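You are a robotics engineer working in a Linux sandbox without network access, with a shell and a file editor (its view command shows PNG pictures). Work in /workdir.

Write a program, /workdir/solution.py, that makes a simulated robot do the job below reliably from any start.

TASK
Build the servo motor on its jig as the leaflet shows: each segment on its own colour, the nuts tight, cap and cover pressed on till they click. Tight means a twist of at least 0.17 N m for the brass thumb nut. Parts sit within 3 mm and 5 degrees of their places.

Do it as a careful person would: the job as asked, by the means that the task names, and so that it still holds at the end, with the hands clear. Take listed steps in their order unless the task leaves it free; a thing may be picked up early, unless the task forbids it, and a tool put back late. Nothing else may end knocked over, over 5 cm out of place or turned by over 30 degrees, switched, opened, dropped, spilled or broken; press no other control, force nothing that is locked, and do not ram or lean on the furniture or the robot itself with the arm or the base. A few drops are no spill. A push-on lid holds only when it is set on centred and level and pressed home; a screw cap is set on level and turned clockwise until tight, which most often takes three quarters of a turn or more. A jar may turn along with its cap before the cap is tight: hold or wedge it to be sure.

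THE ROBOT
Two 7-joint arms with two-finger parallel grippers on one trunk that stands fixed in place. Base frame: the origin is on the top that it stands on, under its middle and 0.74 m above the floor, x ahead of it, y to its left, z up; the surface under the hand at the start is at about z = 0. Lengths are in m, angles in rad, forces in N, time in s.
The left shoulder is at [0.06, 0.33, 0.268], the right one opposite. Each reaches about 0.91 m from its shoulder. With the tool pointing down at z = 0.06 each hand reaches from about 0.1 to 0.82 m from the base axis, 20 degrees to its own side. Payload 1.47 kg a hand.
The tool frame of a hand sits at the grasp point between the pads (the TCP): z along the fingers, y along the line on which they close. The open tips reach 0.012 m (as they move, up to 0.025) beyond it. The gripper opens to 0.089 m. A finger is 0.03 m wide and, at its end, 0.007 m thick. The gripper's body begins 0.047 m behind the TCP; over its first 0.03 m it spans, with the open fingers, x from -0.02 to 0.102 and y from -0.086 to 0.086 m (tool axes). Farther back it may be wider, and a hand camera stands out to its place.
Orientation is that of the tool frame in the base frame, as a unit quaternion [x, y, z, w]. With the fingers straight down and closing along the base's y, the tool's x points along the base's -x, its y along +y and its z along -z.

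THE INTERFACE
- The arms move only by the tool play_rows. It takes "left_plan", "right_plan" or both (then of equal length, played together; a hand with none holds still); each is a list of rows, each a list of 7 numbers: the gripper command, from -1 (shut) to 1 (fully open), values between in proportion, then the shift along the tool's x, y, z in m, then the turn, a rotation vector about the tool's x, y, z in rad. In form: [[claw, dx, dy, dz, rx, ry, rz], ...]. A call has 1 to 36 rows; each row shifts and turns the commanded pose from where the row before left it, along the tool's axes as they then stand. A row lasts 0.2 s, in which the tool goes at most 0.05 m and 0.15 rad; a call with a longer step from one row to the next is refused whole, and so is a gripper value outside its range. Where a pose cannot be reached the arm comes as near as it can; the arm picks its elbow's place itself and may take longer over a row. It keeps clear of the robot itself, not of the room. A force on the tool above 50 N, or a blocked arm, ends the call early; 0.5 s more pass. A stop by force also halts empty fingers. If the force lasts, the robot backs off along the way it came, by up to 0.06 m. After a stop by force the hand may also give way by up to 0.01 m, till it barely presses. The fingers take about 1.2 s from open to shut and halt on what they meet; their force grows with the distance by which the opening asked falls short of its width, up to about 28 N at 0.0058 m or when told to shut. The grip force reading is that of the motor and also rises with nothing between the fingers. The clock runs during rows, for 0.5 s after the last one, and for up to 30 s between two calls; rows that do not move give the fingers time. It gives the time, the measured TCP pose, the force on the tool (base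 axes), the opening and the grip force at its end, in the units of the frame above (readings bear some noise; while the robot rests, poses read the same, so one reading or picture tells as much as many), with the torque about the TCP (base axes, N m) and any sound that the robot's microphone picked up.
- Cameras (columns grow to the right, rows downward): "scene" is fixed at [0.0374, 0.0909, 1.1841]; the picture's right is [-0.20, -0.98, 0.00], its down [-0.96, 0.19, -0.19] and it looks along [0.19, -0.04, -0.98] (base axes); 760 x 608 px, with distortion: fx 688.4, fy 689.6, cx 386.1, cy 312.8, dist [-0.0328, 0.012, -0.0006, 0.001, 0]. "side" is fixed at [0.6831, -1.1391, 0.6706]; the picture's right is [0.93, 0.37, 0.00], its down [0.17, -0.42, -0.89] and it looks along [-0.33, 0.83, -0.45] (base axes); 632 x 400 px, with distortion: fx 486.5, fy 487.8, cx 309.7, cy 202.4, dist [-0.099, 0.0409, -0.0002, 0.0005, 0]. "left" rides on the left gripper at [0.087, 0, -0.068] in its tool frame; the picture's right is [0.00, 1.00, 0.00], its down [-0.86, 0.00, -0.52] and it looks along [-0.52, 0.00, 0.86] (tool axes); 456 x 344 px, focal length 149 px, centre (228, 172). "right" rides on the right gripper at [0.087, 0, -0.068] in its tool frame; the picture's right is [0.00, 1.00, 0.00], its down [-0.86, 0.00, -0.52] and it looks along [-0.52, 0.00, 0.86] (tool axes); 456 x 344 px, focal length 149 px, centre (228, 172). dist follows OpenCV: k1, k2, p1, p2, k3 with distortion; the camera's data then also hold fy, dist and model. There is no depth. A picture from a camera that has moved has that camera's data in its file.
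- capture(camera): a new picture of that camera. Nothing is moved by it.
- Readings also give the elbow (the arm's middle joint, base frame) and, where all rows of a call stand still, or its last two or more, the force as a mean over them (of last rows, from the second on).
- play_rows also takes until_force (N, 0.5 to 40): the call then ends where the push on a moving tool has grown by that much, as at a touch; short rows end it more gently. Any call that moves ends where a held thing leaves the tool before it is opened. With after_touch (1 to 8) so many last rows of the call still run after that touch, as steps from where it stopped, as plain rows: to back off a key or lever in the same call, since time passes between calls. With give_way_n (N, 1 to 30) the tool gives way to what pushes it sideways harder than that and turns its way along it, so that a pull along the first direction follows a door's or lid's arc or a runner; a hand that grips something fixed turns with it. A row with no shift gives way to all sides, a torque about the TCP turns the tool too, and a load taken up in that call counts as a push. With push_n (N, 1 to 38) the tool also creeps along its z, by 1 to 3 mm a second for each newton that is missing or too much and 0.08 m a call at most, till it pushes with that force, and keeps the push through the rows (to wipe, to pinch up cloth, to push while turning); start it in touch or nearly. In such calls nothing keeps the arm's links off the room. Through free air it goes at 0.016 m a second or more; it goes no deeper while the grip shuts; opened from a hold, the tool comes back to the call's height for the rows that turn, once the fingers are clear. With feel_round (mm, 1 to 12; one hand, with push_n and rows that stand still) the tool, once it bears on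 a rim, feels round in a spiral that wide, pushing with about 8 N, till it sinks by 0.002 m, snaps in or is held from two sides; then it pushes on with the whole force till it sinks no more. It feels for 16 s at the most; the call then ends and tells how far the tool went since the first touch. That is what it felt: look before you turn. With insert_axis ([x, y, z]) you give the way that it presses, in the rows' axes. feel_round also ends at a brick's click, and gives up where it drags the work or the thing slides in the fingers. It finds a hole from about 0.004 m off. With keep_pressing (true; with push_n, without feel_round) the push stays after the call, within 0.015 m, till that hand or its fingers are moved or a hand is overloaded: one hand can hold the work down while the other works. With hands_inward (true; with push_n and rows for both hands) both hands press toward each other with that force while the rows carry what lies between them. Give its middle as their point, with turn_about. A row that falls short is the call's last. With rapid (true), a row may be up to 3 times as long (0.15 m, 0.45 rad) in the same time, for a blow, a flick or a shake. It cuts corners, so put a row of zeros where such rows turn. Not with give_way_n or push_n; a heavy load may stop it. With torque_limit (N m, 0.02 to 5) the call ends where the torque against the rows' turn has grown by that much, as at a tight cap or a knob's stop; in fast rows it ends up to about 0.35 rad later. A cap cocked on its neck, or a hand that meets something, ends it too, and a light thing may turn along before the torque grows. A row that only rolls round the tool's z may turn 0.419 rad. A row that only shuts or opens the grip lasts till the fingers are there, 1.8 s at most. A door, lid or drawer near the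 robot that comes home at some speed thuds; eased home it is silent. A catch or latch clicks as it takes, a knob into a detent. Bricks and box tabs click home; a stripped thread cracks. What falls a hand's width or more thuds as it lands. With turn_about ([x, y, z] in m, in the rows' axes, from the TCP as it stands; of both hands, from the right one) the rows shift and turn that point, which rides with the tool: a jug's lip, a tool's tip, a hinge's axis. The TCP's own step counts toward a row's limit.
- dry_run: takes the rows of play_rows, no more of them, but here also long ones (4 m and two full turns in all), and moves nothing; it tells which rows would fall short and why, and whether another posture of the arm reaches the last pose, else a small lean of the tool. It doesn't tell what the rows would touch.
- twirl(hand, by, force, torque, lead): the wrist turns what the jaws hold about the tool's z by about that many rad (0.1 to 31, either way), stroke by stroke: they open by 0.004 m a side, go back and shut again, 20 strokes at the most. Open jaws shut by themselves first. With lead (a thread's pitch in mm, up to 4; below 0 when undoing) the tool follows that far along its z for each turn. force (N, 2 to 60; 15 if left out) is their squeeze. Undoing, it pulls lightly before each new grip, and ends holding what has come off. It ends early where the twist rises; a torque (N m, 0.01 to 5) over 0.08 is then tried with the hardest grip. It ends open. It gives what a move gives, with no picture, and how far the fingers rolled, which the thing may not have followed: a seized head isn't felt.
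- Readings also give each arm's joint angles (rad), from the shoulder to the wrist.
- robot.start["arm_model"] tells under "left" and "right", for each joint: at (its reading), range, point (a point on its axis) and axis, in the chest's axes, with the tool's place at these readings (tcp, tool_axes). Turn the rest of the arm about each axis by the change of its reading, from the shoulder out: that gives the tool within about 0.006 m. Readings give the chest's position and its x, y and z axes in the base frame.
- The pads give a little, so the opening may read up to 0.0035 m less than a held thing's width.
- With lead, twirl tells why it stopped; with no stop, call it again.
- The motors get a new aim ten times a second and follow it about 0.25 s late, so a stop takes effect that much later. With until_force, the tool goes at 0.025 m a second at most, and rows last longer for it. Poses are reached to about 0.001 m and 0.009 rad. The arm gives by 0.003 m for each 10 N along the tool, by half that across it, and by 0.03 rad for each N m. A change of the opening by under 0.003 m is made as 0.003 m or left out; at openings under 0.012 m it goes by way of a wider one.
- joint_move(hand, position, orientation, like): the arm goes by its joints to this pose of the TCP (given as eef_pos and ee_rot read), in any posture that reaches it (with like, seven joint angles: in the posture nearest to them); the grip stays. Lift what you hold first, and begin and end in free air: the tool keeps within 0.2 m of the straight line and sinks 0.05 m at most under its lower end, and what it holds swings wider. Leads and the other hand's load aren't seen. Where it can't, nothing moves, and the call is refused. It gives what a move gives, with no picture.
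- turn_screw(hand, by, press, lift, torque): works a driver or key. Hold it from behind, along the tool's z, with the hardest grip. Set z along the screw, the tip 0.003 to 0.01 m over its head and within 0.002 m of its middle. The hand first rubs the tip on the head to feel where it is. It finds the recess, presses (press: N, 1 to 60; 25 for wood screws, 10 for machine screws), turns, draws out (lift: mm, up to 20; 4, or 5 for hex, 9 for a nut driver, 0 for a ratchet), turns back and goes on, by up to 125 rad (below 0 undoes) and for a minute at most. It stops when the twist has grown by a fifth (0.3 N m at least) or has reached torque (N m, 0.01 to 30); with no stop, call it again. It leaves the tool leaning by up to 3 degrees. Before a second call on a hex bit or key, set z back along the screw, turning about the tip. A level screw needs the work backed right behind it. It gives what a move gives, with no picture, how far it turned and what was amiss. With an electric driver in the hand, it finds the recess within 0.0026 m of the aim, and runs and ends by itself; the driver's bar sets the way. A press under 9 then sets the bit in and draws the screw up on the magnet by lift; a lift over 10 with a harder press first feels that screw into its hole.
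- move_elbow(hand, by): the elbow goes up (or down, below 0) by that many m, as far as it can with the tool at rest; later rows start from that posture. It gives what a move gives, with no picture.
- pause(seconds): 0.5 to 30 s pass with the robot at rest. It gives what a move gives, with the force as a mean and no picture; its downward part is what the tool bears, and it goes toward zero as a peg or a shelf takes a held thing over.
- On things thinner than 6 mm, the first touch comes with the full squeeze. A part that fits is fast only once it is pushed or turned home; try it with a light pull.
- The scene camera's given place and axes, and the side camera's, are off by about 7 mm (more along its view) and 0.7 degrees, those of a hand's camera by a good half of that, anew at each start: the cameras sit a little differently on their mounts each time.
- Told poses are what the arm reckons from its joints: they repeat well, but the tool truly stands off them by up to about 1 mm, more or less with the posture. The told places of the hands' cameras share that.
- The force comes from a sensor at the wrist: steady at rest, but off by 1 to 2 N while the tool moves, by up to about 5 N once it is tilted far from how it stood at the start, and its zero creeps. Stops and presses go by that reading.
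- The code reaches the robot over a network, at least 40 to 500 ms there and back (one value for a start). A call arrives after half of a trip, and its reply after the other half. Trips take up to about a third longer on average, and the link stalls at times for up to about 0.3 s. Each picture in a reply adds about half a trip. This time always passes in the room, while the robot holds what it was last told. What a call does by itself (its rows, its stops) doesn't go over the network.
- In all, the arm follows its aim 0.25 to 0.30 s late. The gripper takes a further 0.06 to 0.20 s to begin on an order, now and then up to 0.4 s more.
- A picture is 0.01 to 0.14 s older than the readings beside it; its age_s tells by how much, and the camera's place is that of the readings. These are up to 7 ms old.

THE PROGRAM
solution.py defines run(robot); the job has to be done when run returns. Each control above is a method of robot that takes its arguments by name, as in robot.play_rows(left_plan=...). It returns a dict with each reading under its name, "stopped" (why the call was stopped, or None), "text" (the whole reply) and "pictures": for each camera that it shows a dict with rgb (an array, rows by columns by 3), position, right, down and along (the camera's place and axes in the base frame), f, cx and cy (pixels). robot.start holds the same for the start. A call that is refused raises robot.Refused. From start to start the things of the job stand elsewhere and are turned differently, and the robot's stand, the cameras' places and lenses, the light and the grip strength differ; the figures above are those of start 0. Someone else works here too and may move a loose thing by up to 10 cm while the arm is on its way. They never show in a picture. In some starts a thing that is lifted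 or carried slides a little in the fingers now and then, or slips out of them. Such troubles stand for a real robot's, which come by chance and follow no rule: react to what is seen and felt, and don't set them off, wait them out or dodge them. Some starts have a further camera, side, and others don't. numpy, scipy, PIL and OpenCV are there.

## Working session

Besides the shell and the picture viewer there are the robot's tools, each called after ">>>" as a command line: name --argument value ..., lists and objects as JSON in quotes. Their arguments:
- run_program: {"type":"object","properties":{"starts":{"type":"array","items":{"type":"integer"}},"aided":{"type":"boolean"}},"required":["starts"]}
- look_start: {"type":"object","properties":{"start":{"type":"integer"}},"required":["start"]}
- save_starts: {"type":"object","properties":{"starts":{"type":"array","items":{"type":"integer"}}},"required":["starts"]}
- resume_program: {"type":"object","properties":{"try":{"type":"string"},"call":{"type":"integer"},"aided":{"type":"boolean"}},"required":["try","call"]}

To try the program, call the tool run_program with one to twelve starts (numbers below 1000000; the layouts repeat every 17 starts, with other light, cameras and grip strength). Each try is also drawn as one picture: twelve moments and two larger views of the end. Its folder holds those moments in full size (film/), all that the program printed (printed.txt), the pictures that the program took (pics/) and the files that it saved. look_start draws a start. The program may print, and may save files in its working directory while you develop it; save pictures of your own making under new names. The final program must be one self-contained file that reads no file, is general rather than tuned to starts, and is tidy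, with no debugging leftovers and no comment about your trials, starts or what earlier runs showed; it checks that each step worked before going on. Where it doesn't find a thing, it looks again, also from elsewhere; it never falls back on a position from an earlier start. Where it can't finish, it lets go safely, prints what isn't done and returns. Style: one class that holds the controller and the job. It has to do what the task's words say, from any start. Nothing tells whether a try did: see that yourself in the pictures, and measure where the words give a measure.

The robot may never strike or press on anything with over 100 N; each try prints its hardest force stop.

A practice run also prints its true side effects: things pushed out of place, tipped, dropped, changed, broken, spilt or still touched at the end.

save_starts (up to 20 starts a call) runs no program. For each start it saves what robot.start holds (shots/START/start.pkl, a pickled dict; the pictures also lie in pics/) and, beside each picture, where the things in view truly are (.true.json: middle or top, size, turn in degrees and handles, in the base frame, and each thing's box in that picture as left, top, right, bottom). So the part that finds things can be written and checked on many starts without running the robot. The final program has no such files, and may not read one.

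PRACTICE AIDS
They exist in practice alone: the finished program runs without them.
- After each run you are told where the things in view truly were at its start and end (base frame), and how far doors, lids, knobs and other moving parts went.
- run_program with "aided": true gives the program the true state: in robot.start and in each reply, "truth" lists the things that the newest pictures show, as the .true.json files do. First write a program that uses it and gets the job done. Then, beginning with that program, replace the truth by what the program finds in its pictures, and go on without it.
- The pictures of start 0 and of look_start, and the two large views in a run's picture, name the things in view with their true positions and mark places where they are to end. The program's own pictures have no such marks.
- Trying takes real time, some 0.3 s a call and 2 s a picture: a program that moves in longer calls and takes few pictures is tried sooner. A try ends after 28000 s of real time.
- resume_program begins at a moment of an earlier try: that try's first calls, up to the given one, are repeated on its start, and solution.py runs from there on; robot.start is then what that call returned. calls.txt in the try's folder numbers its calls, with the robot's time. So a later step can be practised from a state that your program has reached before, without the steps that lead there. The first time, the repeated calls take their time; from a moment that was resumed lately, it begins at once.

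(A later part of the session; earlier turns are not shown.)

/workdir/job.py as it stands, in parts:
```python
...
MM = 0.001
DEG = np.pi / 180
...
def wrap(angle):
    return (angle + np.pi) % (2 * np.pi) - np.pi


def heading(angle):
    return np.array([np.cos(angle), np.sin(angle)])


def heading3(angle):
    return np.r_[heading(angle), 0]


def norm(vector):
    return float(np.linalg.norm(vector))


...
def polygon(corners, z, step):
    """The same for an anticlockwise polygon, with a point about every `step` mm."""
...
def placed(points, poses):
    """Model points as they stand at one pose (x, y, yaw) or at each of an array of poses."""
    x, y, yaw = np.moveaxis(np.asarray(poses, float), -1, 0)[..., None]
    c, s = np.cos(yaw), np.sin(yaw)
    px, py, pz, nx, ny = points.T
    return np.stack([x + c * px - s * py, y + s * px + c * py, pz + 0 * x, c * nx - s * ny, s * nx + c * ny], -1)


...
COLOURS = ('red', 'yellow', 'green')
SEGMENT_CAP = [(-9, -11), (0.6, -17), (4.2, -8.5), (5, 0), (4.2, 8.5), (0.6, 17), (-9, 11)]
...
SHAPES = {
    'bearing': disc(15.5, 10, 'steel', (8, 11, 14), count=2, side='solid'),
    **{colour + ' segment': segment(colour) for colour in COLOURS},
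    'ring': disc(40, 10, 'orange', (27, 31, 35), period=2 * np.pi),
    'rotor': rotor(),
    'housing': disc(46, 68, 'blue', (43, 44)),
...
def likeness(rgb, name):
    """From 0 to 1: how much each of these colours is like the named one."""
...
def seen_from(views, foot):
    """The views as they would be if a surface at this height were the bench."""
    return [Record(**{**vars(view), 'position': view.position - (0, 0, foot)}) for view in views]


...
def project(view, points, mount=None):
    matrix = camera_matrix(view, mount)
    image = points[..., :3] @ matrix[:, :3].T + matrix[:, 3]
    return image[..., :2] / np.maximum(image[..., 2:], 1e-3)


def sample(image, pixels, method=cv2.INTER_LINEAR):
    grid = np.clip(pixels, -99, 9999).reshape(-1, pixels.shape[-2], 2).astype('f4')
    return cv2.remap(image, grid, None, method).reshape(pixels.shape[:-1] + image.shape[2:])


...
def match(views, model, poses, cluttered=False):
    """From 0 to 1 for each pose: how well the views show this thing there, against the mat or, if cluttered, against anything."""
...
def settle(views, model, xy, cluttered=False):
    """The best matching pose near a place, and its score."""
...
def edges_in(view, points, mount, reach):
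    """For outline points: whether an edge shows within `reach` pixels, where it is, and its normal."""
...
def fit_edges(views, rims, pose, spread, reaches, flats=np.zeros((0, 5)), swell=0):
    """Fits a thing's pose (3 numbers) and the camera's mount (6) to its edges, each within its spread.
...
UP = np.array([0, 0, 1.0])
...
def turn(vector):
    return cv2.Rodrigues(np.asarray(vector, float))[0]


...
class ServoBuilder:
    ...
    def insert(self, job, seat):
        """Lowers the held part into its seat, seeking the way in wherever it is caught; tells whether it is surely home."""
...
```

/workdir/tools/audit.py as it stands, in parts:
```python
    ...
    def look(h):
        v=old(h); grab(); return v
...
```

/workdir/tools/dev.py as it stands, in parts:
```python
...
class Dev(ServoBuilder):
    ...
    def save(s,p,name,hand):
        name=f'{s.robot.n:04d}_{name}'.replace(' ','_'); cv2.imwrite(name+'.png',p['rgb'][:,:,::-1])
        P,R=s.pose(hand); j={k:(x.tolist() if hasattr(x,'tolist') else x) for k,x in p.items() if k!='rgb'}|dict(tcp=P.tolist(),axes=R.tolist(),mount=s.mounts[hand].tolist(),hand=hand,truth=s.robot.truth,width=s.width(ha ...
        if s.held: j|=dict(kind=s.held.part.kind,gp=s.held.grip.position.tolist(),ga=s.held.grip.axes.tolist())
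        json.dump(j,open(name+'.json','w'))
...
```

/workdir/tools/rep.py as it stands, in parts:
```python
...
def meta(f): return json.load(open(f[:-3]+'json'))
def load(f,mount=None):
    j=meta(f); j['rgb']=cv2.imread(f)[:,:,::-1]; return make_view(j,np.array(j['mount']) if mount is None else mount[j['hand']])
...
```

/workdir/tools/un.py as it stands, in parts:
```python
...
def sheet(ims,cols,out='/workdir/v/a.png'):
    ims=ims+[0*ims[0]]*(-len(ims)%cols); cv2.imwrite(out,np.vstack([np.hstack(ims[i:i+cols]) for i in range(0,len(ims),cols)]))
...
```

View /workdir/v/a.png

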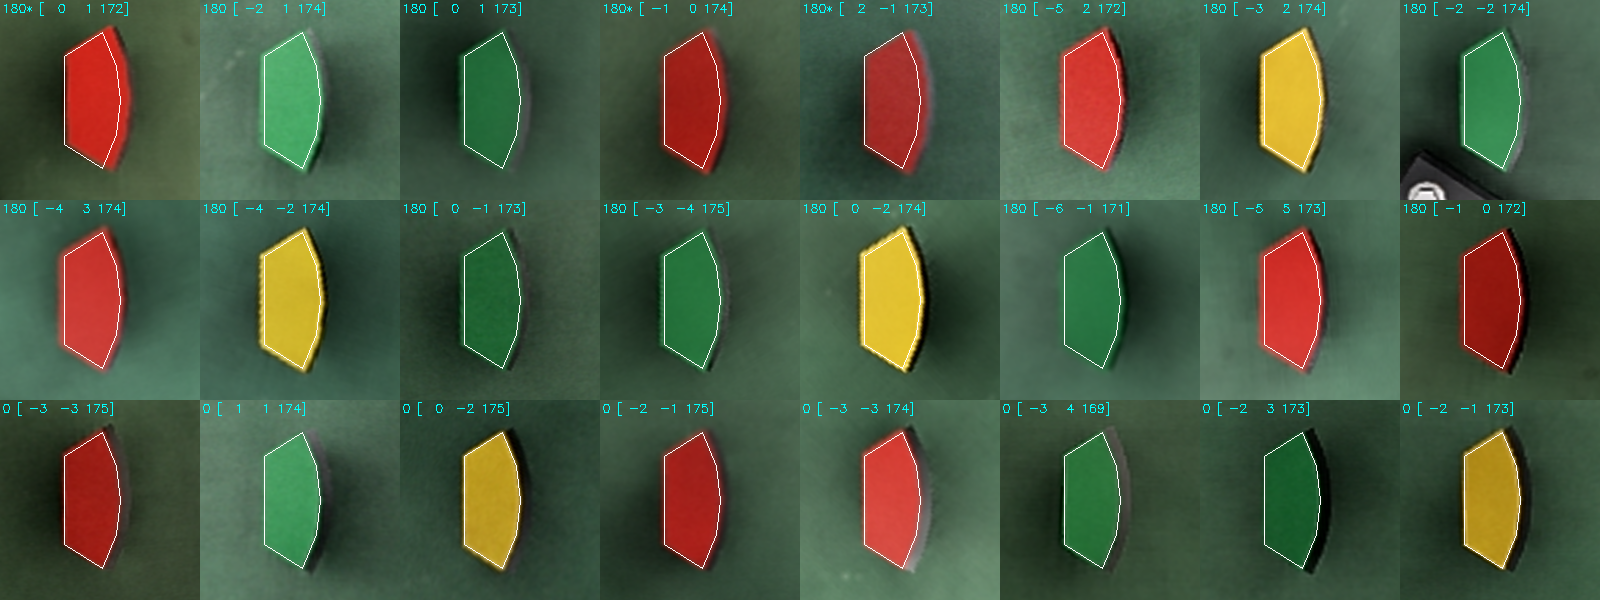

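```bash
cd /workdir; cat > /tmp/s3.py <<'E'
import sys; sys.path.insert(0,'/workdir/tools')
from fl import *
rows=pickle.load(open('/tmp/rows.pkl','rb'))
S=[r for r in rows if r['kind'].endswith('segment') and r['tilt'] in (0,180)]
from collections import Counter
cnt=Counter(); T=[]
for r in S:
    k=(r['run'],r['kind'],r['tilt']); cnt[k]+=1
    if cnt[k]<=8: T.append(r)
FOOT=[(-9,-11),(2.6,-18),(5.9,-9.3),(7,0),(5.9,9.3),(2.6,18),(-9,11)]
R=[polygon(SEGMENT_CAP,51,2),polygon(FOOT,51,2)]
out=[]
for r in T:
    v=seen_from([load(r['p'])],r['foot']); m=SHAPES[r['kind']]
    pose,score=settle(v,m,r['pose'][:2],cluttered=True)
    res=[]
    for rims in R:
        fits=[]
        for flip in (0,np.pi):
            n,a=fit_edges(v,rims,pose+(0,0,flip),(3*MM,3*MM,10*DEG),(4,3,2,1.5),swell=0.5)
            fits.append((a,n[9],wrap(n[2]-r['yaw']*DEG)/DEG,*((n[:2]-r['c'][:2])*1000)))
        res.append(max(fits))
    cam=(v[0].position-np.r_[r['c'][:2],0])@turn(UP*r['yaw']*DEG)*1000
    out.append((r,res,cam,score))
pickle.dump(out,open('/tmp/o3.pkl','wb'))
for t in (0,180):
    O=[o for o in out if o[0]['tilt']==t]
    d=np.array([o[1][1][0]-o[1][0][0] for o in O]); print(t,len(O),np.round(np.sort(d),2).tolist())
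    for o in O:
        dd=o[1][1][0]-o[1][0][0]
        if (dd>-.1 if t==0 else dd<.1) or abs(o[1][t//180][2])>4: print(o[0]['run'],o[0]['call'],o[0]['kind'],np.round(o[1],2).tolist(),o[2].round(),round(o[3],2))
E
time python3 /tmp/s3.py
```

```text
0 83 [-0.47, -0.38, -0.38, -0.38, -0.38, -0.38, -0.38, -0.36, -0.36, -0.33, -0.33, -0.33, -0.31, -0.31, -0.31, -0.31, -0.29, -0.29, -0.29, -0.27, -0.27, -0.27, -0.27, -0.27, -0.27, -0.24, -0.24, -0.24, -0.24, -0.24, -0.24, -0.24, -0.24, -0.24, -0.22, -0.22, -0.22, -0.22, -0.22, -0.22, -0.2, -0.2, -0.2, -0.2, -0.2, -0.2, -0.2, -0.2, -0.2, -0.2, -0.2, -0.18, -0.18, -0.18, -0.16, -0.16, -0.16, -0.16, -0.13, -0.13, -0.13, -0.11, -0.11, -0.11, -0.11, -0.09, -0.07, -0.07, -0.04, -0.02, -0.02, -0.02, -0.02, -0.02, 0.0, 0.0, 0.0, 0.0, 0.0, 0.03, 0.04, 0.05, 0.25]
047_start2009 351 red segment [[1.0, 0.55, -0.35, 1.18, 0.5], [1.0, 0.51, -0.31, 1.19, 0.6]] [ -3.   0. 175.] 0.91
047_start2015 310 red segment [[1.0, 0.41, 0.22, -1.03, 0.65], [0.91, 1.01, -0.03, -0.96, 1.03]] [ -2.  -2. 174.] 0.98
048_start2019 137 green segment [[0.9, 0.32, -0.5, 0.33, 0.17], [0.93, 0.76, 0.33, 0.35, 0.63]] [ -1.   3. 173.] 0.93
048_start2019 240 yellow segment [[1.0, 0.34, -0.23, -0.34, -0.32], [0.98, 0.9, -0.19, -0.56, -0.66]] [ -2.  -1. 173.] 0.93
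048_start2026 275 green segment [[0.8, 0.27, 0.08, 0.28, 0.43], [0.84, 0.5, 1.03, 0.55, 0.3]] [ -4.  -5. 174.] 0.92
049_start3012 105 green segment [[0.98, 0.31, 0.51, -0.21, -0.22], [0.96, -0.77, 0.35, -1.47, 0.29]] [  0.   1. 174.] 0.76
051_start2047 187 red segment [[1.0, 0.48, -0.77, 1.37, 0.34], [0.98, 0.89, -0.41, 1.58, 0.14]] [ -0.   2. 174.] 0.92
051_start2047 201 red segment [[1.0, 0.46, -0.46, 1.19, 0.33], [0.98, 0.95, -0.13, 1.43, 0.11]] [  1.  -0. 174.] 0.93
055_start6014 277 red segment [[1.0, 0.49, -0.66, 0.56, -0.68], [0.93, 0.97, -0.28, 0.42, -0.27]] [  0.  -5. 174.] 0.93
056_start6019 193 red segment [[1.0, 0.45, -0.45, -0.55, -0.2], [0.96, 1.02, 0.04, -0.4, 0.17]] [ -3.  -2. 174.] 0.99
056_start6019 438 yellow segment [[1.0, 0.39, 0.58, -0.71, 0.39], [0.98, 0.75, 0.37, -1.0, 0.44]] [ -2.  -0. 172.] 0.93
056_start6021 582 red segment [[1.0, 0.54, -0.72, 1.45, -0.77], [1.0, 0.8, -0.77, 1.38, -0.97]] [ -3.   3. 173.] 0.89
059_start8001 203 red segment [[0.73, 0.25, -0.51, -0.09, 0.14], [0.78, 0.51, -1.56, -0.28, 0.17]] [ -9.  10. 174.] 0.91
059_start8001 248 red segment [[1.0, 0.38, -0.59, 0.42, 0.06], [0.93, 1.06, 0.08, 0.06, -0.21]] [  0.   3. 173.] 0.9
059_start8001 287 red segment [[1.0, 0.33, -0.46, -0.43, 0.73], [1.0, 0.95, 0.19, -0.84, 0.53]] [ -2.  -1. 173.] 0.91
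063_start6044 258 red segment [[0.71, 0.52, -0.2, 0.02, 0.34], [0.96, 0.87, -2.54, 0.46, 0.23]] [  1.  18. 182.] 0.91
063_start6044 272 red segment [[1.0, 0.39, -0.46, 0.26, 0.24], [1.0, 0.93, -0.64, 0.6, -0.06]] [  1.   0. 182.] 0.92
063_start6051 349 red segment [[1.0, 0.37, -0.31, 0.39, -0.34], [1.0, 0.89, 0.56, 0.53, -0.06]] [ -1.   3. 174.] 0.95
180 39 [-0.14, -0.13, -0.09, -0.08, -0.07, -0.04, 0.01, 0.01, 0.04, 0.06, 0.07, 0.08, 0.08, 0.15, 0.16, 0.2, 0.21, 0.23, 0.26, 0.3, 0.34, 0.39, 0.41, 0.41, 0.41, 0.43, 0.47, 0.48, 0.51, 0.52, 0.55, 0.55, 0.55, 0.57, 0.59, 0.59, 0.61, 0.62, 0.64]
046_start3 158 green segment [[0.88, 1.23, 0.53, 1.33, -1.59], [0.89, -0.0, 1.41, 0.46, -0.95]] [  0.   1. 174.] 0.86
046_start3 175 green segment [[0.93, 1.14, 0.56, -0.89, -1.65], [0.89, 1.07, 0.47, -0.85, -1.51]] [  2.  -0. 175.] 0.91
050_start3016 368 green segment [[0.85, 1.05, 0.87, 1.22, 1.44], [0.71, 0.32, -1.75, 1.47, 0.61]] [  0.  -1. 173.] 0.87
055_start6006 251 red segment [[0.78, 1.27, -0.59, 0.23, 1.24], [0.84, 0.51, 1.18, -0.03, 0.45]] [ -4.   3. 172.] 0.98
056_start6019 277 yellow segment [[0.83, 1.26, 0.09, -1.79, -0.5], [0.91, 0.18, -0.36, -1.03, -0.99]] [ -2.   4. 174.] 0.93
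056_start6019 325 green segment [[0.95, 1.09, 0.11, -1.79, 0.36], [0.87, 0.92, -0.04, -1.64, 0.22]] [ -1.  -1. 174.] 0.85
056_start6022 238 green segment [[0.83, 1.18, -0.97, 0.06, -0.7], [0.87, -0.12, 0.89, -0.19, 0.4]] [  0.  -1. 173.] 0.89
063_start6035 1189 green segment [[0.98, 1.08, -0.1, -0.66, -0.52], [0.89, 0.15, -2.26, 0.19, -0.22]] [ -2.  -3. 175.] 0.92
063_start6035 1393 yellow segment [[0.76, 1.32, 0.68, 0.47, -0.03], [0.82, 0.01, 1.14, -0.25, 0.7]] [ -0.  -1. 174.] 0.94
063_start6035 1411 yellow segment [[0.88, 1.25, 0.05, 0.97, -0.08], [0.89, -0.03, 0.8, 0.19, 0.76]] [ -0.  -0. 174.] 0.93
063_start6040 298 green segment [[1.0, 0.91, 0.67, 2.11, 0.21], [0.87, 0.06, -2.87, 1.09, 0.13]] [ -4.  -2. 171.] 0.92
063_start6044 662 red segment [[0.8, 1.29, 0.33, 0.52, -0.17], [0.73, 0.02, -0.22, -0.62, -0.15]] [ -0.   2. 174.] 0.83
063_start6048 198 yellow segment [[0.88, 1.31, -0.28, 1.74, 0.72], [0.96, 0.1, -1.11, 0.73, 0.25]] [ -4.  -2. 175.] 0.93
real	0m14.458s
user	0m14.428s
sys	0m0.140s
```

```bash
cd /workdir; cat > /tmp/s4.py <<'E'
import sys; sys.path.insert(0,'/workdir/tools')
from fl import *
rows=pickle.load(open('/tmp/rows.pkl','rb'))
S=[r for r in rows if r['kind'].endswith('segment') and r['tilt'] in (0,180)]
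from collections import Counter
cnt=Counter(); T=[]
for r in S:
    k=(r['run'],r['kind'],r['tilt']); cnt[k]+=1
    if cnt[k]<=40: T.append(r)
def depth(view,pose):
    xs=np.arange(-14,14.1,0.25)
    points=np.array([(x-1,y,51,0,0) for y in range(-6,7,2) for x in xs])*MM
    profile=sample(view.raw,project(view,placed(points,pose))[None],cv2.INTER_CUBIC)[0].reshape(7,len(xs),3).mean(0)
    out=[]
    for half in (profile[len(xs)//2:],profile[len(xs)//2::-1]):
        change=np.linalg.norm(half-half[:12].mean(0),axis=1)
        level=0.5*change[:48].max()
        k=np.argmax(change>level); out.append(0.25*(k-(change[k]-level)/(change[k]-change[k-1])))
    return out
out=[]
for r in T:
    v=seen_from([load(r['p'])],r['foot'])[0]
    cam=(v.position-np.r_[r['c'][:2],0])@turn(UP*r['yaw']*DEG)*1000
    out.append((r,sum(depth(v,r['pose'])),cam,depth(v,r['pose'])))
for t in (0,180):
  for c in COLOURS:
    O=[o for o in out if o[0]['tilt']==t and o[0]['kind'].startswith(c)]
    d=np.array([o[1] for o in O]); print(t,c,len(O),np.round(np.percentile(d,[0,10,50,90,100]),2).tolist())
    for o in O:
        if (o[1]>14.6 or o[1]<13.3 if t==0 else o[1]<15.5): print('   ',o[0]['run'],o[0]['call'],round(o[1],1),np.round(o[3],1),o[2].round())
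print(sorted((round(norm(o[2][:2])) for o in out))[-30:])
E
time python3 /tmp/s4.py
```

```text
0 red 72 [13.86, 14.12, 14.2, 14.36, 14.67]
    063_start6044 258 14.7 [7.4 7.2] [  1.  18. 182.]
0 yellow 20 [14.01, 14.07, 14.19, 14.43, 14.53]
0 green 23 [13.8, 13.89, 13.99, 14.2, 14.31]
180 red 49 [15.51, 15.58, 15.67, 15.79, 15.93]
180 yellow 5 [15.65, 15.66, 15.69, 15.74, 15.76]
180 green 7 [15.27, 15.27, 15.4, 15.56, 15.71]
    046_start3 175 15.3 [6.2 9. ] [  2.  -0. 175.]
    050_start3016 368 15.4 [6.5 9. ] [  0.  -1. 173.]
    056_start6019 325 15.3 [6.4 8.9] [ -1.  -1. 174.]
    056_start6022 238 15.4 [6.4 9. ] [  0.  -1. 173.]
    063_start6035 1189 15.5 [6.5 8.9] [ -2.  -3. 175.]
    063_start6040 298 15.3 [6.6 8.7] [ -4.  -2. 171.]
[4, 4, 4, 4, 4, 4, 4, 4, 4, 4, 4, 4, 4, 4, 5, 5, 5, 5, 5, 5, 5, 6, 6, 6, 6, 6, 8, 10, 14, 18]
real	0m7.784s
user	0m7.732s
sys	0m0.155s
```

```bash
cd /workdir; cat > /tmp/s5.py <<'E'
import sys; sys.path.insert(0,'/workdir/tools')
from fl import *
# label lying segment looks by the outcome of the following tip
L=[]
for f in sorted(glob.glob('/workdir/runs/0[3-9]*/log.txt')):
    last=None; seat=None; tipped=False
    for l in open(f):
        m=re.match(r'## fallen ([\w ]+?) call (\d+) (\w+) \[ *([-\d.]+) +([-\d.]+) +([-\d.]+) *\] foot (\d+)  true \(array\(\[ *([-\d.]+), +([-\d.]+), +([-\d.]+)\]\), (\d+), ([-\d.]+)',l)
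        if m and (m[1].endswith('segment') or m[1]=='housing'):
            p=f'{os.path.dirname(f)}/{int(m[2]):04d}_look.png'; pose=np.array([float(m[4])*MM,float(m[5])*MM,float(m[6])*DEG]); c=np.array([float(m[8]),float(m[9]),float(m[10])])*MM
            r=dict(p=p,kind=m[1],att=m[3],pose=pose,foot=int(m[7])*MM,c=c,tilt=int(m[11]),yaw=float(m[12]),run=f.split('/')[-2],call=int(m[2]),head=None)
            if tipped and last and last['kind']==r['kind'] and r['tilt'] in(0,180) and norm(pose[:2]-last['pose'][:2])<.015: last['head']=seat+r['tilt']*DEG
            tipped=False; last=None
            if r['att']=='lying' and os.path.exists(p) and norm(pose[:2]-c[:2])<5*MM and 80<r['tilt']<100: L.append(r); last=r
        m=re.match(r'## take .* seat \[ *([-\d.]+) +([-\d.]+) +([-\d.]+) *\]',l)
        if m: seat=float(m[3])*DEG; tipped=False
        if l.startswith('## tip'): tipped=True
        if 'SLIP' in l: last=None
pickle.dump(L,open('/tmp/L.pkl','wb'))
from collections import Counter
print(Counter((r['kind'],r['head'] is not None) for r in L))
for r in L:
    if r['head'] is not None: print(r['run'],r['call'],r['kind'],r['tilt'],r['yaw'],round(wrap(r['head'])/DEG),round(wrap(r['head']-r['yaw']*DEG)/DEG),round(r['c'][2]*1000))
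E
time python3 /tmp/s5.py | head -70
```

```text
Counter({('green segment', False): 87, ('red segment', True): 28, ('red segment', False): 21, ('yellow segment', False): 15, ('yellow segment', True): 12, ('green segment', True): 9, ('housing', False): 7, ('housing', True): 3})
046_start1 144 red segment 90 -45.0 136 -178 9
046_start3 137 green segment 90 138.0 -41 -179 9
046_start3 269 housing 90 -45.0 -134 -89 46
046_start9 164 yellow segment 90 91.0 -89 180 9
048_start2019 465 yellow segment 90 140.0 -130 90 9
050_start3016 347 green segment 90 45.0 -46 -91 9
051_start2047 317 yellow segment 90 -135.0 44 179 9
051_start2050 323 red segment 90 90.0 -91 179 9
055_start6001 306 red segment 90 44.0 -135 -179 9
055_start6006 226 red segment 90 135.0 -136 89 9
055_start6009 272 yellow segment 90 -90.0 90 180 9
056_start6019 172 red segment 90 0.0 90 90 9
056_start6019 257 yellow segment 90 -135.0 -45 90 9
056_start6021 298 red segment 90 135.0 -134 91 9
056_start6021 440 yellow segment 90 -44.0 -135 -91 9
056_start6021 557 red segment 90 -44.0 -135 -91 9
056_start6022 217 green segment 90 0.0 90 90 9
056_start6028 306 green segment 90 0.0 -89 -89 9
059_start8001 422 yellow segment 90 -180.0 -90 90 9
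059_start8003 607 yellow segment 90 45.0 -136 179 9
063_start6035 226 yellow segment 90 45.0 -134 -179 9
063_start6035 1168 green segment 90 134.0 45 -89 9
063_start6035 1371 yellow segment 90 135.0 -44 -179 9
063_start6040 276 green segment 90 -44.0 -134 -90 9
063_start6040 511 red segment 90 136.0 -135 89 9
063_start6040 623 red segment 90 151.0 -119 90 9
063_start6040 792 red segment 90 -44.0 -134 -90 9
063_start6040 842 red segment 90 126.0 -143 91 9
063_start6040 891 red segment 90 -32.0 -121 -89 9
063_start6040 944 red segment 90 135.0 -136 89 9
063_start6040 1016 red segment 90 -135.0 46 -179 9
063_start6040 2446 red segment 90 -135.0 45 180 9
063_start6040 3002 red segment 90 45.0 -134 -179 9
063_start6040 3053 red segment 90 55.0 -125 -180 9
063_start6040 3114 red segment 90 64.0 -115 -179 9
063_start6040 3223 red segment 90 46.0 -134 -180 9
063_start6040 3272 red segment 90 34.0 -146 -179 9
063_start6040 3869 red segment 90 135.0 -135 90 9
063_start6040 3918 red segment 90 139.0 -132 89 9
063_start6040 4010 red segment 90 -135.0 45 180 9
063_start6042 158 yellow segment 90 -136.0 45 -178 9
063_start6042 309 red segment 90 -45.0 -136 -91 9
063_start6044 498 red segment 90 135.0 45 -90 9
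063_start6044 593 red segment 90 0.0 -90 -90 9
063_start6048 176 yellow segment 90 -48.0 -139 -91 9
063_start6048 335 green segment 90 141.0 51 -90 9
063_start6051 328 red segment 90 135.0 45 -90 9
065_start8997 186 green segment 90 180.0 -92 88 9
065_start8997 364 green segment 90 90.0 -89 -179 9
065_start8997 495 red segment 90 45.0 -134 -179 9
065_start8997 1452 housing 90 164.0 -106 90 46
065_start9001 810 housing 90 180.0 -90 90 46
real	0m0.463s
user	0m0.628s
sys	0m0.040s
```

```bash
cd /workdir; cat > /tmp/s6.py <<'E'
import sys; sys.path.insert(0,'/workdir/tools')
from fl import *
L=[r for r in pickle.load(open('/tmp/L.pkl','rb')) if r['kind'].endswith('segment')]
def span(view,pose,at,z,along,reach,inner):
    """coloured extent"""
    xs=np.arange(-reach,reach+.1,0.25); a=heading(along); b=heading(along+np.pi/2)
    points=np.array([(*(at+x*a+y*b),z,0,0) for y in inner for x in xs])*MM
    return sample(view.raw,project(view,placed(points,pose))[None],cv2.INTER_CUBIC)[0].reshape(len(inner),len(xs),3).mean(0)
res=[]
for r in L:
    v=seen_from([load(r['p'])],r['foot'])[0]; pose=r['pose'].copy()
    if r['head'] is not None and np.cos(r['head']-pose[2])<0: pose[2]+=np.pi
    pts=np.array([(x,s*17.5,9,0,s*1000) for x in np.arange(19,24.1,1) for s in(-1,1)])*MM
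    o=[]
    for f in (0,np.pi):
        P=placed(pts,pose+(0,0,f)); seen,px,ac=edges_in(v,P,v.mount,3)
        off=((px-project(v,P))*ac).sum(1); o.append(2*off.mean())
    col=r['kind'].split()[0]; w=[]
    for x in (21.5,-21.5):
        prof=span(v,pose,np.array([x,0]),9,np.pi/2,24,(-2,-1,0,1,2)); lk=likeness(prof,col); w.append(lk.sum()/4/np.percentile(lk,70))
    cam=(v.position-np.r_[pose[:2],0])@turn(UP*pose[2])*1000
    res.append((r,o[1]-o[0],w[1]-w[0],cam,o,w))
for r,d,e,cam,o,w in res:
    if r['head'] is not None: print(r['run'],r['call'],r['kind'][:3],round(d,1),round(e,1),cam.round(),np.round(o,1),np.round(w,1))
print(np.sort([round(abs(x[1]),1) for x in res if x[0]['head'] is None]).tolist())
print(np.sort([round(abs(x[2]),1) for x in res if x[0]['head'] is None]).tolist())
E
time python3 /tmp/s6.py
```

```text
046_start1 144 red 2.2 2.4 [  4.   2. 139.] [0.6 2.9] [35.7 38.1]
046_start3 137 gre 2.3 -1.7 [ -1.   1. 142.] [0.6 2.9] [31.2 29.5]
046_start9 164 yel 3.1 1.7 [  5.  -1. 140.] [0.7 3.8] [36.9 38.7]
048_start2019 465 yel 0.3 -0.0 [  8.   2. 142.] [0.8 1.1] [36.3 36.2]
050_start3016 347 gre -0.6 2.5 [ -2.  -1. 140.] [1.1 0.5] [27.  29.5]
051_start2047 317 yel 3.1 1.0 [  1.   1. 142.] [0.3 3.4] [36.8 37.9]
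051_start2050 323 red 1.9 2.0 [ -2.   1. 141.] [0.9 2.8] [35.8 37.8]
055_start6001 306 red 2.0 2.0 [  2.   2. 141.] [0.9 2.9] [35.3 37.3]
055_start6006 226 red 1.7 1.3 [  1.   1. 142.] [-0.6  1. ] [34.6 35.9]
055_start6009 272 yel 1.3 1.2 [ -2.  -3. 142.] [1.7 3. ] [37.3 38.5]
056_start6019 172 red 1.6 0.9 [ -2.  -1. 141.] [-0.7  0.9] [34.8 35.7]
056_start6019 257 yel 1.4 1.0 [  2.  -0. 141.] [-0.6  0.7] [36.2 37.2]
056_start6021 298 red 1.7 1.5 [  0.  -1. 141.] [-1.   0.7] [34.2 35.8]
056_start6021 440 yel 1.4 1.9 [  2.   2. 141.] [-0.6  0.8] [35.3 37.3]
056_start6021 557 red 1.7 1.3 [  2.   0. 141.] [-0.6  1.1] [34.7 36.1]
056_start6022 217 gre -0.2 -0.2 [  2.   0. 140.] [1.8 1.6] [29.4 29.2]
056_start6028 306 gre -0.6 3.3 [ -1.   0. 141.] [1.6 1. ] [29.2 32.5]
059_start8001 422 yel 1.3 0.8 [ -1.  -0. 141.] [0.3 1.7] [35.7 36.5]
059_start8003 607 yel 2.4 2.5 [ -2.   6. 150.] [0.5 3. ] [37.  39.5]
063_start6035 226 yel 1.8 2.1 [  2.   1. 142.] [0.7 2.4] [36.9 39. ]
063_start6035 1168 gre 1.5 1.8 [ -1.   0. 142.] [-0.8  0.7] [34.1 35.8]
063_start6035 1371 yel 2.5 1.1 [ -2.   0. 140.] [0.6 3.2] [37.1 38.3]
063_start6040 276 gre 1.9 0.1 [ -0.  -0. 138.] [-1.   0.8] [29.2 29.3]
063_start6040 511 red 1.4 1.3 [ -1.  -4. 138.] [-0.7  0.7] [34.5 35.7]
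063_start6040 623 red 1.6 1.4 [  2.   0. 138.] [-1.   0.5] [34.  35.4]
063_start6040 792 red 1.9 1.6 [ -0.  -0. 138.] [-1.   0.8] [34.3 35.9]
063_start6040 842 red 1.5 1.4 [  1.  -2. 138.] [-1.3  0.2] [33.8 35.3]
063_start6040 891 red 2.0 1.7 [  2.  -0. 138.] [-1.3  0.7] [34.1 35.9]
063_start6040 944 red 1.7 1.3 [  1.   1. 138.] [-0.8  0.9] [34.6 35.9]
063_start6040 1016 red 1.9 1.5 [  0.  -0. 138.] [0.7 2.6] [35.9 37.4]
063_start6040 2446 red 1.8 1.7 [  0.  -0. 138.] [0.8 2.6] [35.9 37.6]
063_start6040 3002 red 2.2 2.1 [  1.   0. 138.] [0.5 2.8] [35.5 37.6]
063_start6040 3053 red 1.8 2.4 [  1.   0. 138.] [1.1 2.8] [35.5 37.9]
063_start6040 3114 red 1.7 2.1 [  1.   0. 139.] [1.1 2.8] [35.5 37.6]
063_start6040 3223 red 2.1 2.2 [  1.   2. 138.] [0.9 3. ] [35.6 37.8]
063_start6040 3272 red 2.2 2.1 [  1.   1. 139.] [0.9 3.1] [35.5 37.6]
063_start6040 3869 red 1.3 1.3 [ -0.  -1. 138.] [-1.1  0.2] [34.1 35.3]
063_start6040 3918 red 1.9 1.6 [  1.   1. 138.] [-0.8  1.1] [34.4 36. ]
063_start6040 4010 red 1.7 1.9 [  0.  -0. 138.] [1.  2.7] [35.9 37.7]
063_start6042 158 yel 1.8 1.6 [  3.  -0. 149.] [0.6 2.5] [37.4 39. ]
063_start6042 309 red 1.5 1.5 [  2.   0. 142.] [-0.9  0.6] [34.6 36.1]
063_start6044 498 red 1.4 0.9 [ -1.   0. 141.] [-0.6  0.8] [34.8 35.8]
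063_start6044 593 red 1.2 0.8 [ -2.  -0. 141.] [-0.4  0.8] [35.3 36.2]
063_start6048 176 yel 1.4 1.3 [  3.   2. 141.] [-0.6  0.8] [35.9 37.2]
063_start6048 335 gre 1.9 1.4 [ -3.  -0. 142.] [-0.6  1.4] [33.3 34.7]
063_start6051 328 red 1.3 0.9 [ -3.   1. 141.] [-0.4  0.9] [34.8 35.8]
065_start8997 186 gre 2.7 1.0 [ -1.   0. 140.] [-0.4  2.3] [31.1 32.1]
065_start8997 364 gre 2.6 1.4 [ -2.   2. 140.] [-0.5  2.2] [34.8 36.2]
065_start8997 495 red 2.8 2.3 [ -2.   1. 142.] [0.5 3.4] [35.8 38.2]
[0.0, 0.0, 0.0, 0.0, 0.1, 0.1, 0.1, 0.1, 0.1, 0.1, 0.1, 0.1, 0.1, 0.1, 0.2, 0.2, 0.2, 0.2, 0.2, 0.2, 0.2, 0.3, 0.3, 0.4, 0.4, 0.4, 0.5, 0.5, 0.5, 0.5, 0.5, 0.5, 0.5, 0.5, 0.5, 0.5, 0.6, 0.7, 0.7, 0.7, 0.8, 0.8, 0.8, 0.9, 0.9, 0.9, 1.0, 1.0, 1.0, 1.0, 1.0, 1.0, 1.1, 1.1, 1.1, 1.1, 1.1, 1.1, 1.1, 1.3, 1.3, 1.4, 1.4, 1.4, 1.4, 1.4, 1.4, 1.5, 1.5, 1.5, 1.5, 1.5, 1.5, 1.5, 1.5, 1.5, 1.6, 1.6, 1.6, 1.6, 1.8, 1.8, 1.8, 1.8, 1.8, 2.0, 2.0, 2.1, 2.1, 2.1, 2.1, 2.2, 2.2, 2.2, 2.2, 2.2, 2.3, 2.3, 2.4, 2.4, 2.4, 2.4, 2.4, 2.5, 2.5, 2.5, 2.5, 2.5, 2.5, 2.5, 2.6, 2.7, 2.7, 2.7, 2.8, 2.8, 2.9, 2.9, 2.9, 3.2, 3.2, 3.4, 5.5]
[0.0, 0.10000000149011612, 0.10000000149011612, 0.10000000149011612, 0.10000000149011612, 0.30000001192092896, 0.4000000059604645, 0.4000000059604645, 0.4000000059604645, 0.4000000059604645, 0.4000000059604645, 0.4000000059604645, 0.4000000059604645, 0.5, 0.5, 0.6000000238418579, 0.6000000238418579, 0.6000000238418579, 0.6000000238418579, 0.800000011920929, 0.800000011920929, 0.800000011920929, 0.800000011920929, 0.8999999761581421, 0.8999999761581421, 1.0, 1.0, 1.0, 1.0, 1.0, 1.100000023841858, 1.100000023841858, 1.100000023841858, 1.100000023841858, 1.2000000476837158, 1.2000000476837158, 1.2999999523162842, 1.2999999523162842, 1.399999976158142, 1.5, 1.5, 1.5, 1.600000023841858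, 1.600000023841858, 1.600000023841858, 1.7000000476837158, 1.7000000476837158, 1.7999999523162842, 1.7999999523162842, 1.7999999523162842, 1.7999999523162842, 1.7999999523162842, 1.7999999523162842, 1.7999999523162842, 1.899999976158142, 1.899999976158142, 1.899999976158142, 2.0999999046325684, 2.0999999046325684, 2.0999999046325684, 2.0999999046325684, 2.0999999046325684, 2.0999999046325684, 2.200000047683716, 2.200000047683716, 2.200000047683716, 2.200000047683716, 2.200000047683716, 2.299999952316284, 2.299999952316284, 2.299999952316284, 2.299999952316284, 2.4000000953674316, 2.4000000953674316, 2.5, 2.5, 2.5, 2.5, 2.5999999046325684, 2.9000000953674316, 3.0, 3.4000000953674316, 3.4000000953674316, 3.5, 3.5, 3.5, 3.5999999046325684, 3.799999952316284, 4.099999904632568, 4.199999809265137, 4.199999809265137, 4.699999809265137, 4.800000190734863, 5.099999904632568, 5.099999904632568, 5.099999904632568, 5.199999809265137, 5.199999809265137, 5.300000190734863, 5.5, 5.5, 5.5, 5.599999904632568, 5.800000190734863, 6.0, 6.199999809265137, 6.699999809265137, 6.800000190734863, 7.0, 7.0, 7.300000190734863, 7.400000095367432, 7.5, 7.599999904632568, 7.599999904632568, 7.699999809265137, 7.900000095367432, 8.199999809265137, 8.399999618530273, 8.5, 8.5, 8.800000190734863, 14.5]
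real	0m8.879s
user	0m8.465s
sys	0m0.211s
```

```bash
cd /workdir; cat > /tmp/s7.py <<'E'
import sys; sys.path.insert(0,'/workdir/tools')
from fl import *
L=[r for r in pickle.load(open('/tmp/L.pkl','rb')) if r['kind']=='housing']
ims=[]
for r in L:
    v=seen_from([load(r['p'])],r['foot'])[0]; pose=r['pose'].copy()
    if r['head'] is not None and np.cos(r['head']-pose[2])<0: pose[2]+=np.pi
    X,A=np.meshgrid(np.arange(-40,40,.25),np.arange(-40,40,.25)/46)
    P=np.c_[X.ravel(),46*np.sin(A.ravel()),46+46*np.cos(A.ravel()),np.zeros((X.size,2))]*MM
    px=project(v,placed(P,pose)).reshape(*X.shape,2).astype('f4')
    im=cv2.remap(cv2.imread(r['p']),px[...,0],px[...,1],cv2.INTER_CUBIC)
    cam=(v.position-np.r_[pose[:2],0])@turn(UP*pose[2])*1000
    cv2.putText(im,f"{r['run'][4:]} {r['call']} {r['head'] is not None} {cam.round().astype(int)}",(2,12),0,.4,(255,255,0),1); ims.append(im)
sheet(ims,5)
E
time python3 /tmp/s7.py; python3 -c "
import pickle; h=pickle.load(open('/tmp/hs.pkl','rb')); print(type(h),len(h),h[0])"
```

```text
<class 'list'> 291 (False, 0.16831856700910924, np.float64(0.2621), '/workdir/runs/040_start1/0104_look.png', array([ 0.121, -0.12 ,  0.034]))
real	0m1.015s
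user	0m1.653s
sys	0m0.090s
```

View /workdir/v/a.png

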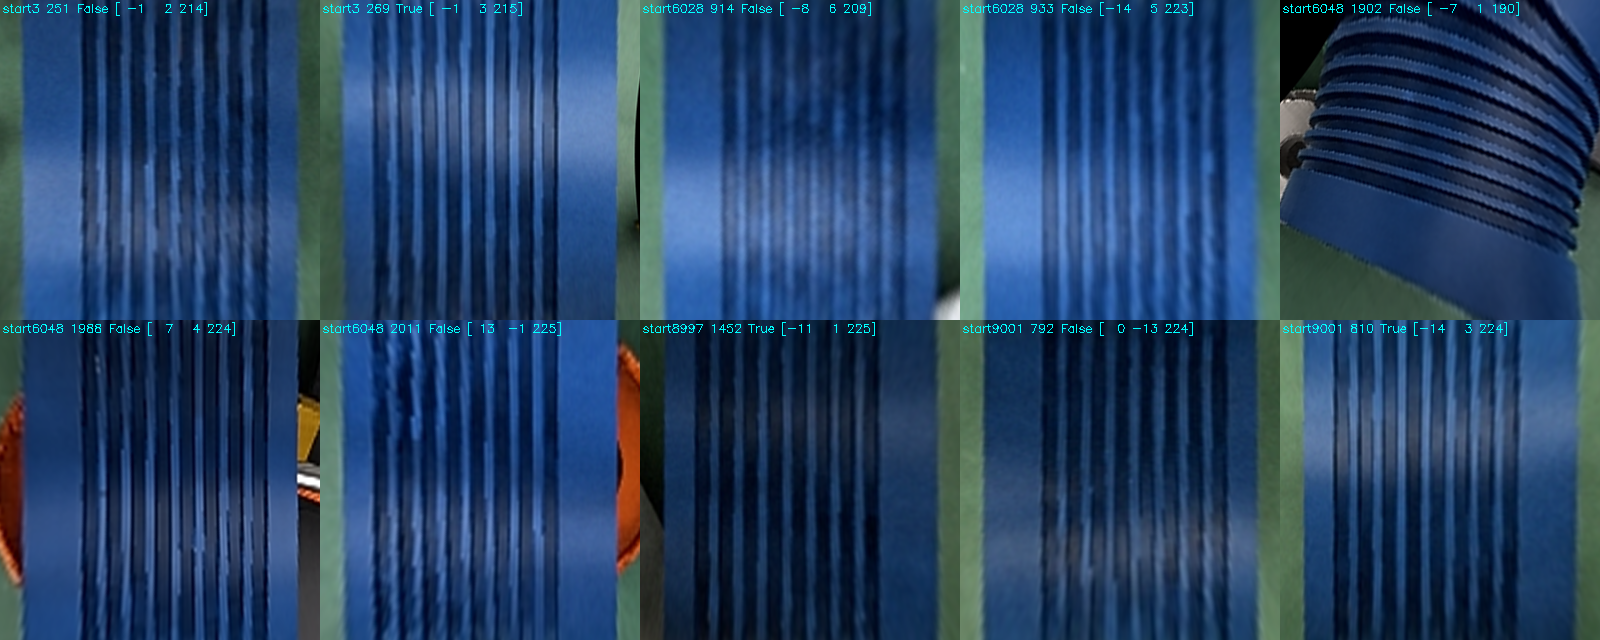

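```bash
cd /workdir; cat > /tmp/s8.py <<'E'
import sys; sys.path.insert(0,'/workdir/tools')
from fl import *
def shades(view,middle,axis,zones):
    out=view.position-middle; out-=axis*(out@axis); out/=norm(out)
    r=[]
    for a,b in zones:
        P=np.array([middle+axis*al*MM+46*MM*turn(axis*an)@out for al in np.linspace(a,b,8) for an in np.linspace(-.5,.5,11)])
        r.append(sample(view.raw,project(view,P)[None]).mean())
    return np.array(r)
Z=[(20.5,26),(-26,-20.5),(28.5,32),(8,18)]
L=[r for r in pickle.load(open('/tmp/L.pkl','rb')) if r['kind']=='housing']
for r in L:
    v=seen_from([load(r['p'])],r['foot'])[0]; pose=r['pose'].copy()
    if r['head'] is not None and np.cos(r['head']-pose[2])<0: pose[2]+=np.pi
    s=shades(v,np.r_[pose[:2],.046],heading3(pose[2]),Z); print(r['run'],r['call'],r['head'] is not None,round(s[0]/s[1],2))
H=pickle.load(open('/tmp/hs.pkl','rb')); R=[]
for fl,d,z,p,c in H:
    v=load(p); s=shades(v,np.array(c),UP,Z); R.append((fl,d,z,s[0]/s[1],s[0]/s[2],s[0]/s[3],s[2]/s[3]))
R=np.array(R,float); np.set_printoptions(precision=2)
print(R[R[:,0]==1])
for lo,hi in ((0,.2),(.2,.25),(.25,.5)):
    U=R[(R[:,0]==0)&(R[:,2]>lo)&(R[:,2]<=hi)]; print(lo,hi,len(U))
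    if len(U): print(np.percentile(U[:,1:],[0,2,10,50,90,100],axis=0))
E
time python3 /tmp/s8.py
```

```text
046_start3 251 False 0.54
046_start3 269 True 1.57
056_start6028 914 False 0.58
056_start6028 933 False 0.6
063_start6048 1902 False 1.27
063_start6048 1988 False 0.77
063_start6048 2011 False 1.46
065_start8997 1452 True 1.84
065_start9001 792 False 0.73
065_start9001 810 True 1.33
[[1.   0.22 0.27 1.68 0.53 0.91 1.71]
 [1.   0.22 0.27 1.68 0.6  1.17 1.94]
 [1.   0.21 0.27 1.53 0.88 1.06 1.21]
 [1.   0.21 0.27 1.54 0.83 1.03 1.25]]
0 0.2 21
[[0.09 0.16 0.81 0.61 1.29 1.39]
 [0.09 0.16 1.   0.62 1.29 1.39]
 [0.1  0.17 1.32 0.74 1.31 1.44]
 [0.15 0.18 2.46 0.91 1.5  1.77]
 [0.2  0.19 5.16 0.97 1.91 2.13]
 [0.24 0.2  5.75 0.99 2.18 2.41]]
0.2 0.25 83
[[0.11 0.22 0.62 0.2  0.99 1.01]
 [0.11 0.22 1.22 0.23 1.06 1.1 ]
 [0.18 0.25 1.56 0.33 1.18 1.47]
 [0.21 0.25 2.81 0.67 1.57 2.5 ]
 [0.25 0.25 4.69 0.93 1.84 4.75]
 [0.25 0.25 6.57 1.03 2.33 8.16]]
0.25 0.5 183
[[0.1  0.25 1.04 0.37 0.85 0.77]
 [0.1  0.26 1.09 0.57 0.91 0.9 ]
 [0.13 0.26 1.36 0.72 1.12 1.2 ]
 [0.2  0.27 2.63 0.92 1.51 1.71]
 [0.24 0.27 4.52 1.   1.87 2.4 ]
 [0.25 0.31 8.91 1.27 2.84 3.91]]
real	0m14.174s
user	0m13.274s
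sys	0m0.272s
```

```bash
cd /workdir; cat > /tmp/s9.py <<'E'
import sys; sys.path.insert(0,'/workdir/tools')
from fl import *
def end_depth(view, pose):
    points = np.array([(x / 10 - 1, y, 51, 0, 0) for y in range(-6, 7, 2) for x in range(-120, 121)]) * MM
    profile = sample(view.raw, project(view, placed(points, pose))[None], cv2.INTER_CUBIC).reshape(7, -1, 3).mean(0)
    changes = [np.linalg.norm(half - half[:30].mean(0), axis=1) for half in (profile[120:], profile[120::-1])]
    return sum(np.argmax(change > change.max() / 2) for change in changes) / 10
R=[]
for f in sorted(glob.glob('/workdir/runs/0[4-9]*/*look.json')):
    j=json.load(open(f))
    if not j.get('truth') or j['position'][2]>.235 or not j['jig']: continue
    for t in j['truth']:
        if ('segment' in t['name'] or 'stator' in t['name']) and t['tilt'] in (0,180) and abs(t['centre'][2]-.026)<.002 and norm(np.array(t['centre'][:2])-j['position'][:2])<.1:
            R.append((f[:-4]+'png',t))
print(len(R)); rng=np.random.default_rng(0); out=[]
for f,t in R:
    j=meta(f); cam=(np.array(j['position'])-np.r_[t['centre'][:2],0])@turn(UP*t['yaw']*DEG)*1000
    if norm(cam[:2])<8 and t['tilt']==0 and rng.random()>.35: continue
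    if norm(cam[:2])>50 and rng.random()>.4: continue
    v=load(f); col=next(c for c in COLOURS if c in t['name']); m=SHAPES[col+' segment']; pose=np.r_[t['centre'][:2],t['yaw']*DEG]
    if sample(v.weight,project(v,np.r_[pose[:2],.051][None])[None])[0,0]<.2: continue
    n,a=fit_edges([v],m.rims,pose,(3*MM,3*MM,10*DEG),(4,3,2,1.5),swell=.5)
    out.append((t['tilt'],COLOURS.index(col),end_depth(v,n[:3]),*cam))
O=np.array(out); np.save('/tmp/O.npy',O)
for t in (0,180):
  for lo,hi in ((-100,-60),(-60,-40),(-40,-25),(-25,-12),(-12,12),(12,25),(25,40),(40,60),(60,100)):
    U=O[(O[:,0]==t)&(O[:,3]>lo)&(O[:,3]<=hi)]
    if len(U): print(t,lo,hi,len(U),np.percentile(U[:,2],[0,5,50,95,100]))
E
time python3 /tmp/s9.py
```

```text
934
0 -100 -60 14 [14.  14.  14.3 15.5 17.1]
0 -60 -40 4 [13.9 14.  14.4 14.6 14.6]
0 -40 -25 6 [14.2 14.4 15.2 15.8 16. ]
0 -25 -12 9 [13.9 13.9 14.3 14.8 15. ]
0 -12 12 207 [13.8 14.  14.3 14.5 14.7]
0 12 25 4 [ 8.7  9.1 12.8 14.1 14.1]
0 25 40 10 [13.8 13.9 14.4 15.7 15.9]
0 40 60 6 [10.1 11.1 14.  15.1 15.4]
0 60 100 10 [14.1 14.1 14.3 15.5 16. ]
180 -40 -25 1 [15.8 15.8 15.8 15.8 15.8]
180 -12 12 61 [15.4 15.5 15.8 15.9 16. ]
180 60 100 1 [20.4 20.4 20.4 20.4 20.4]
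real	0m21.592s
user	0m20.551s
sys	0m0.406s
```

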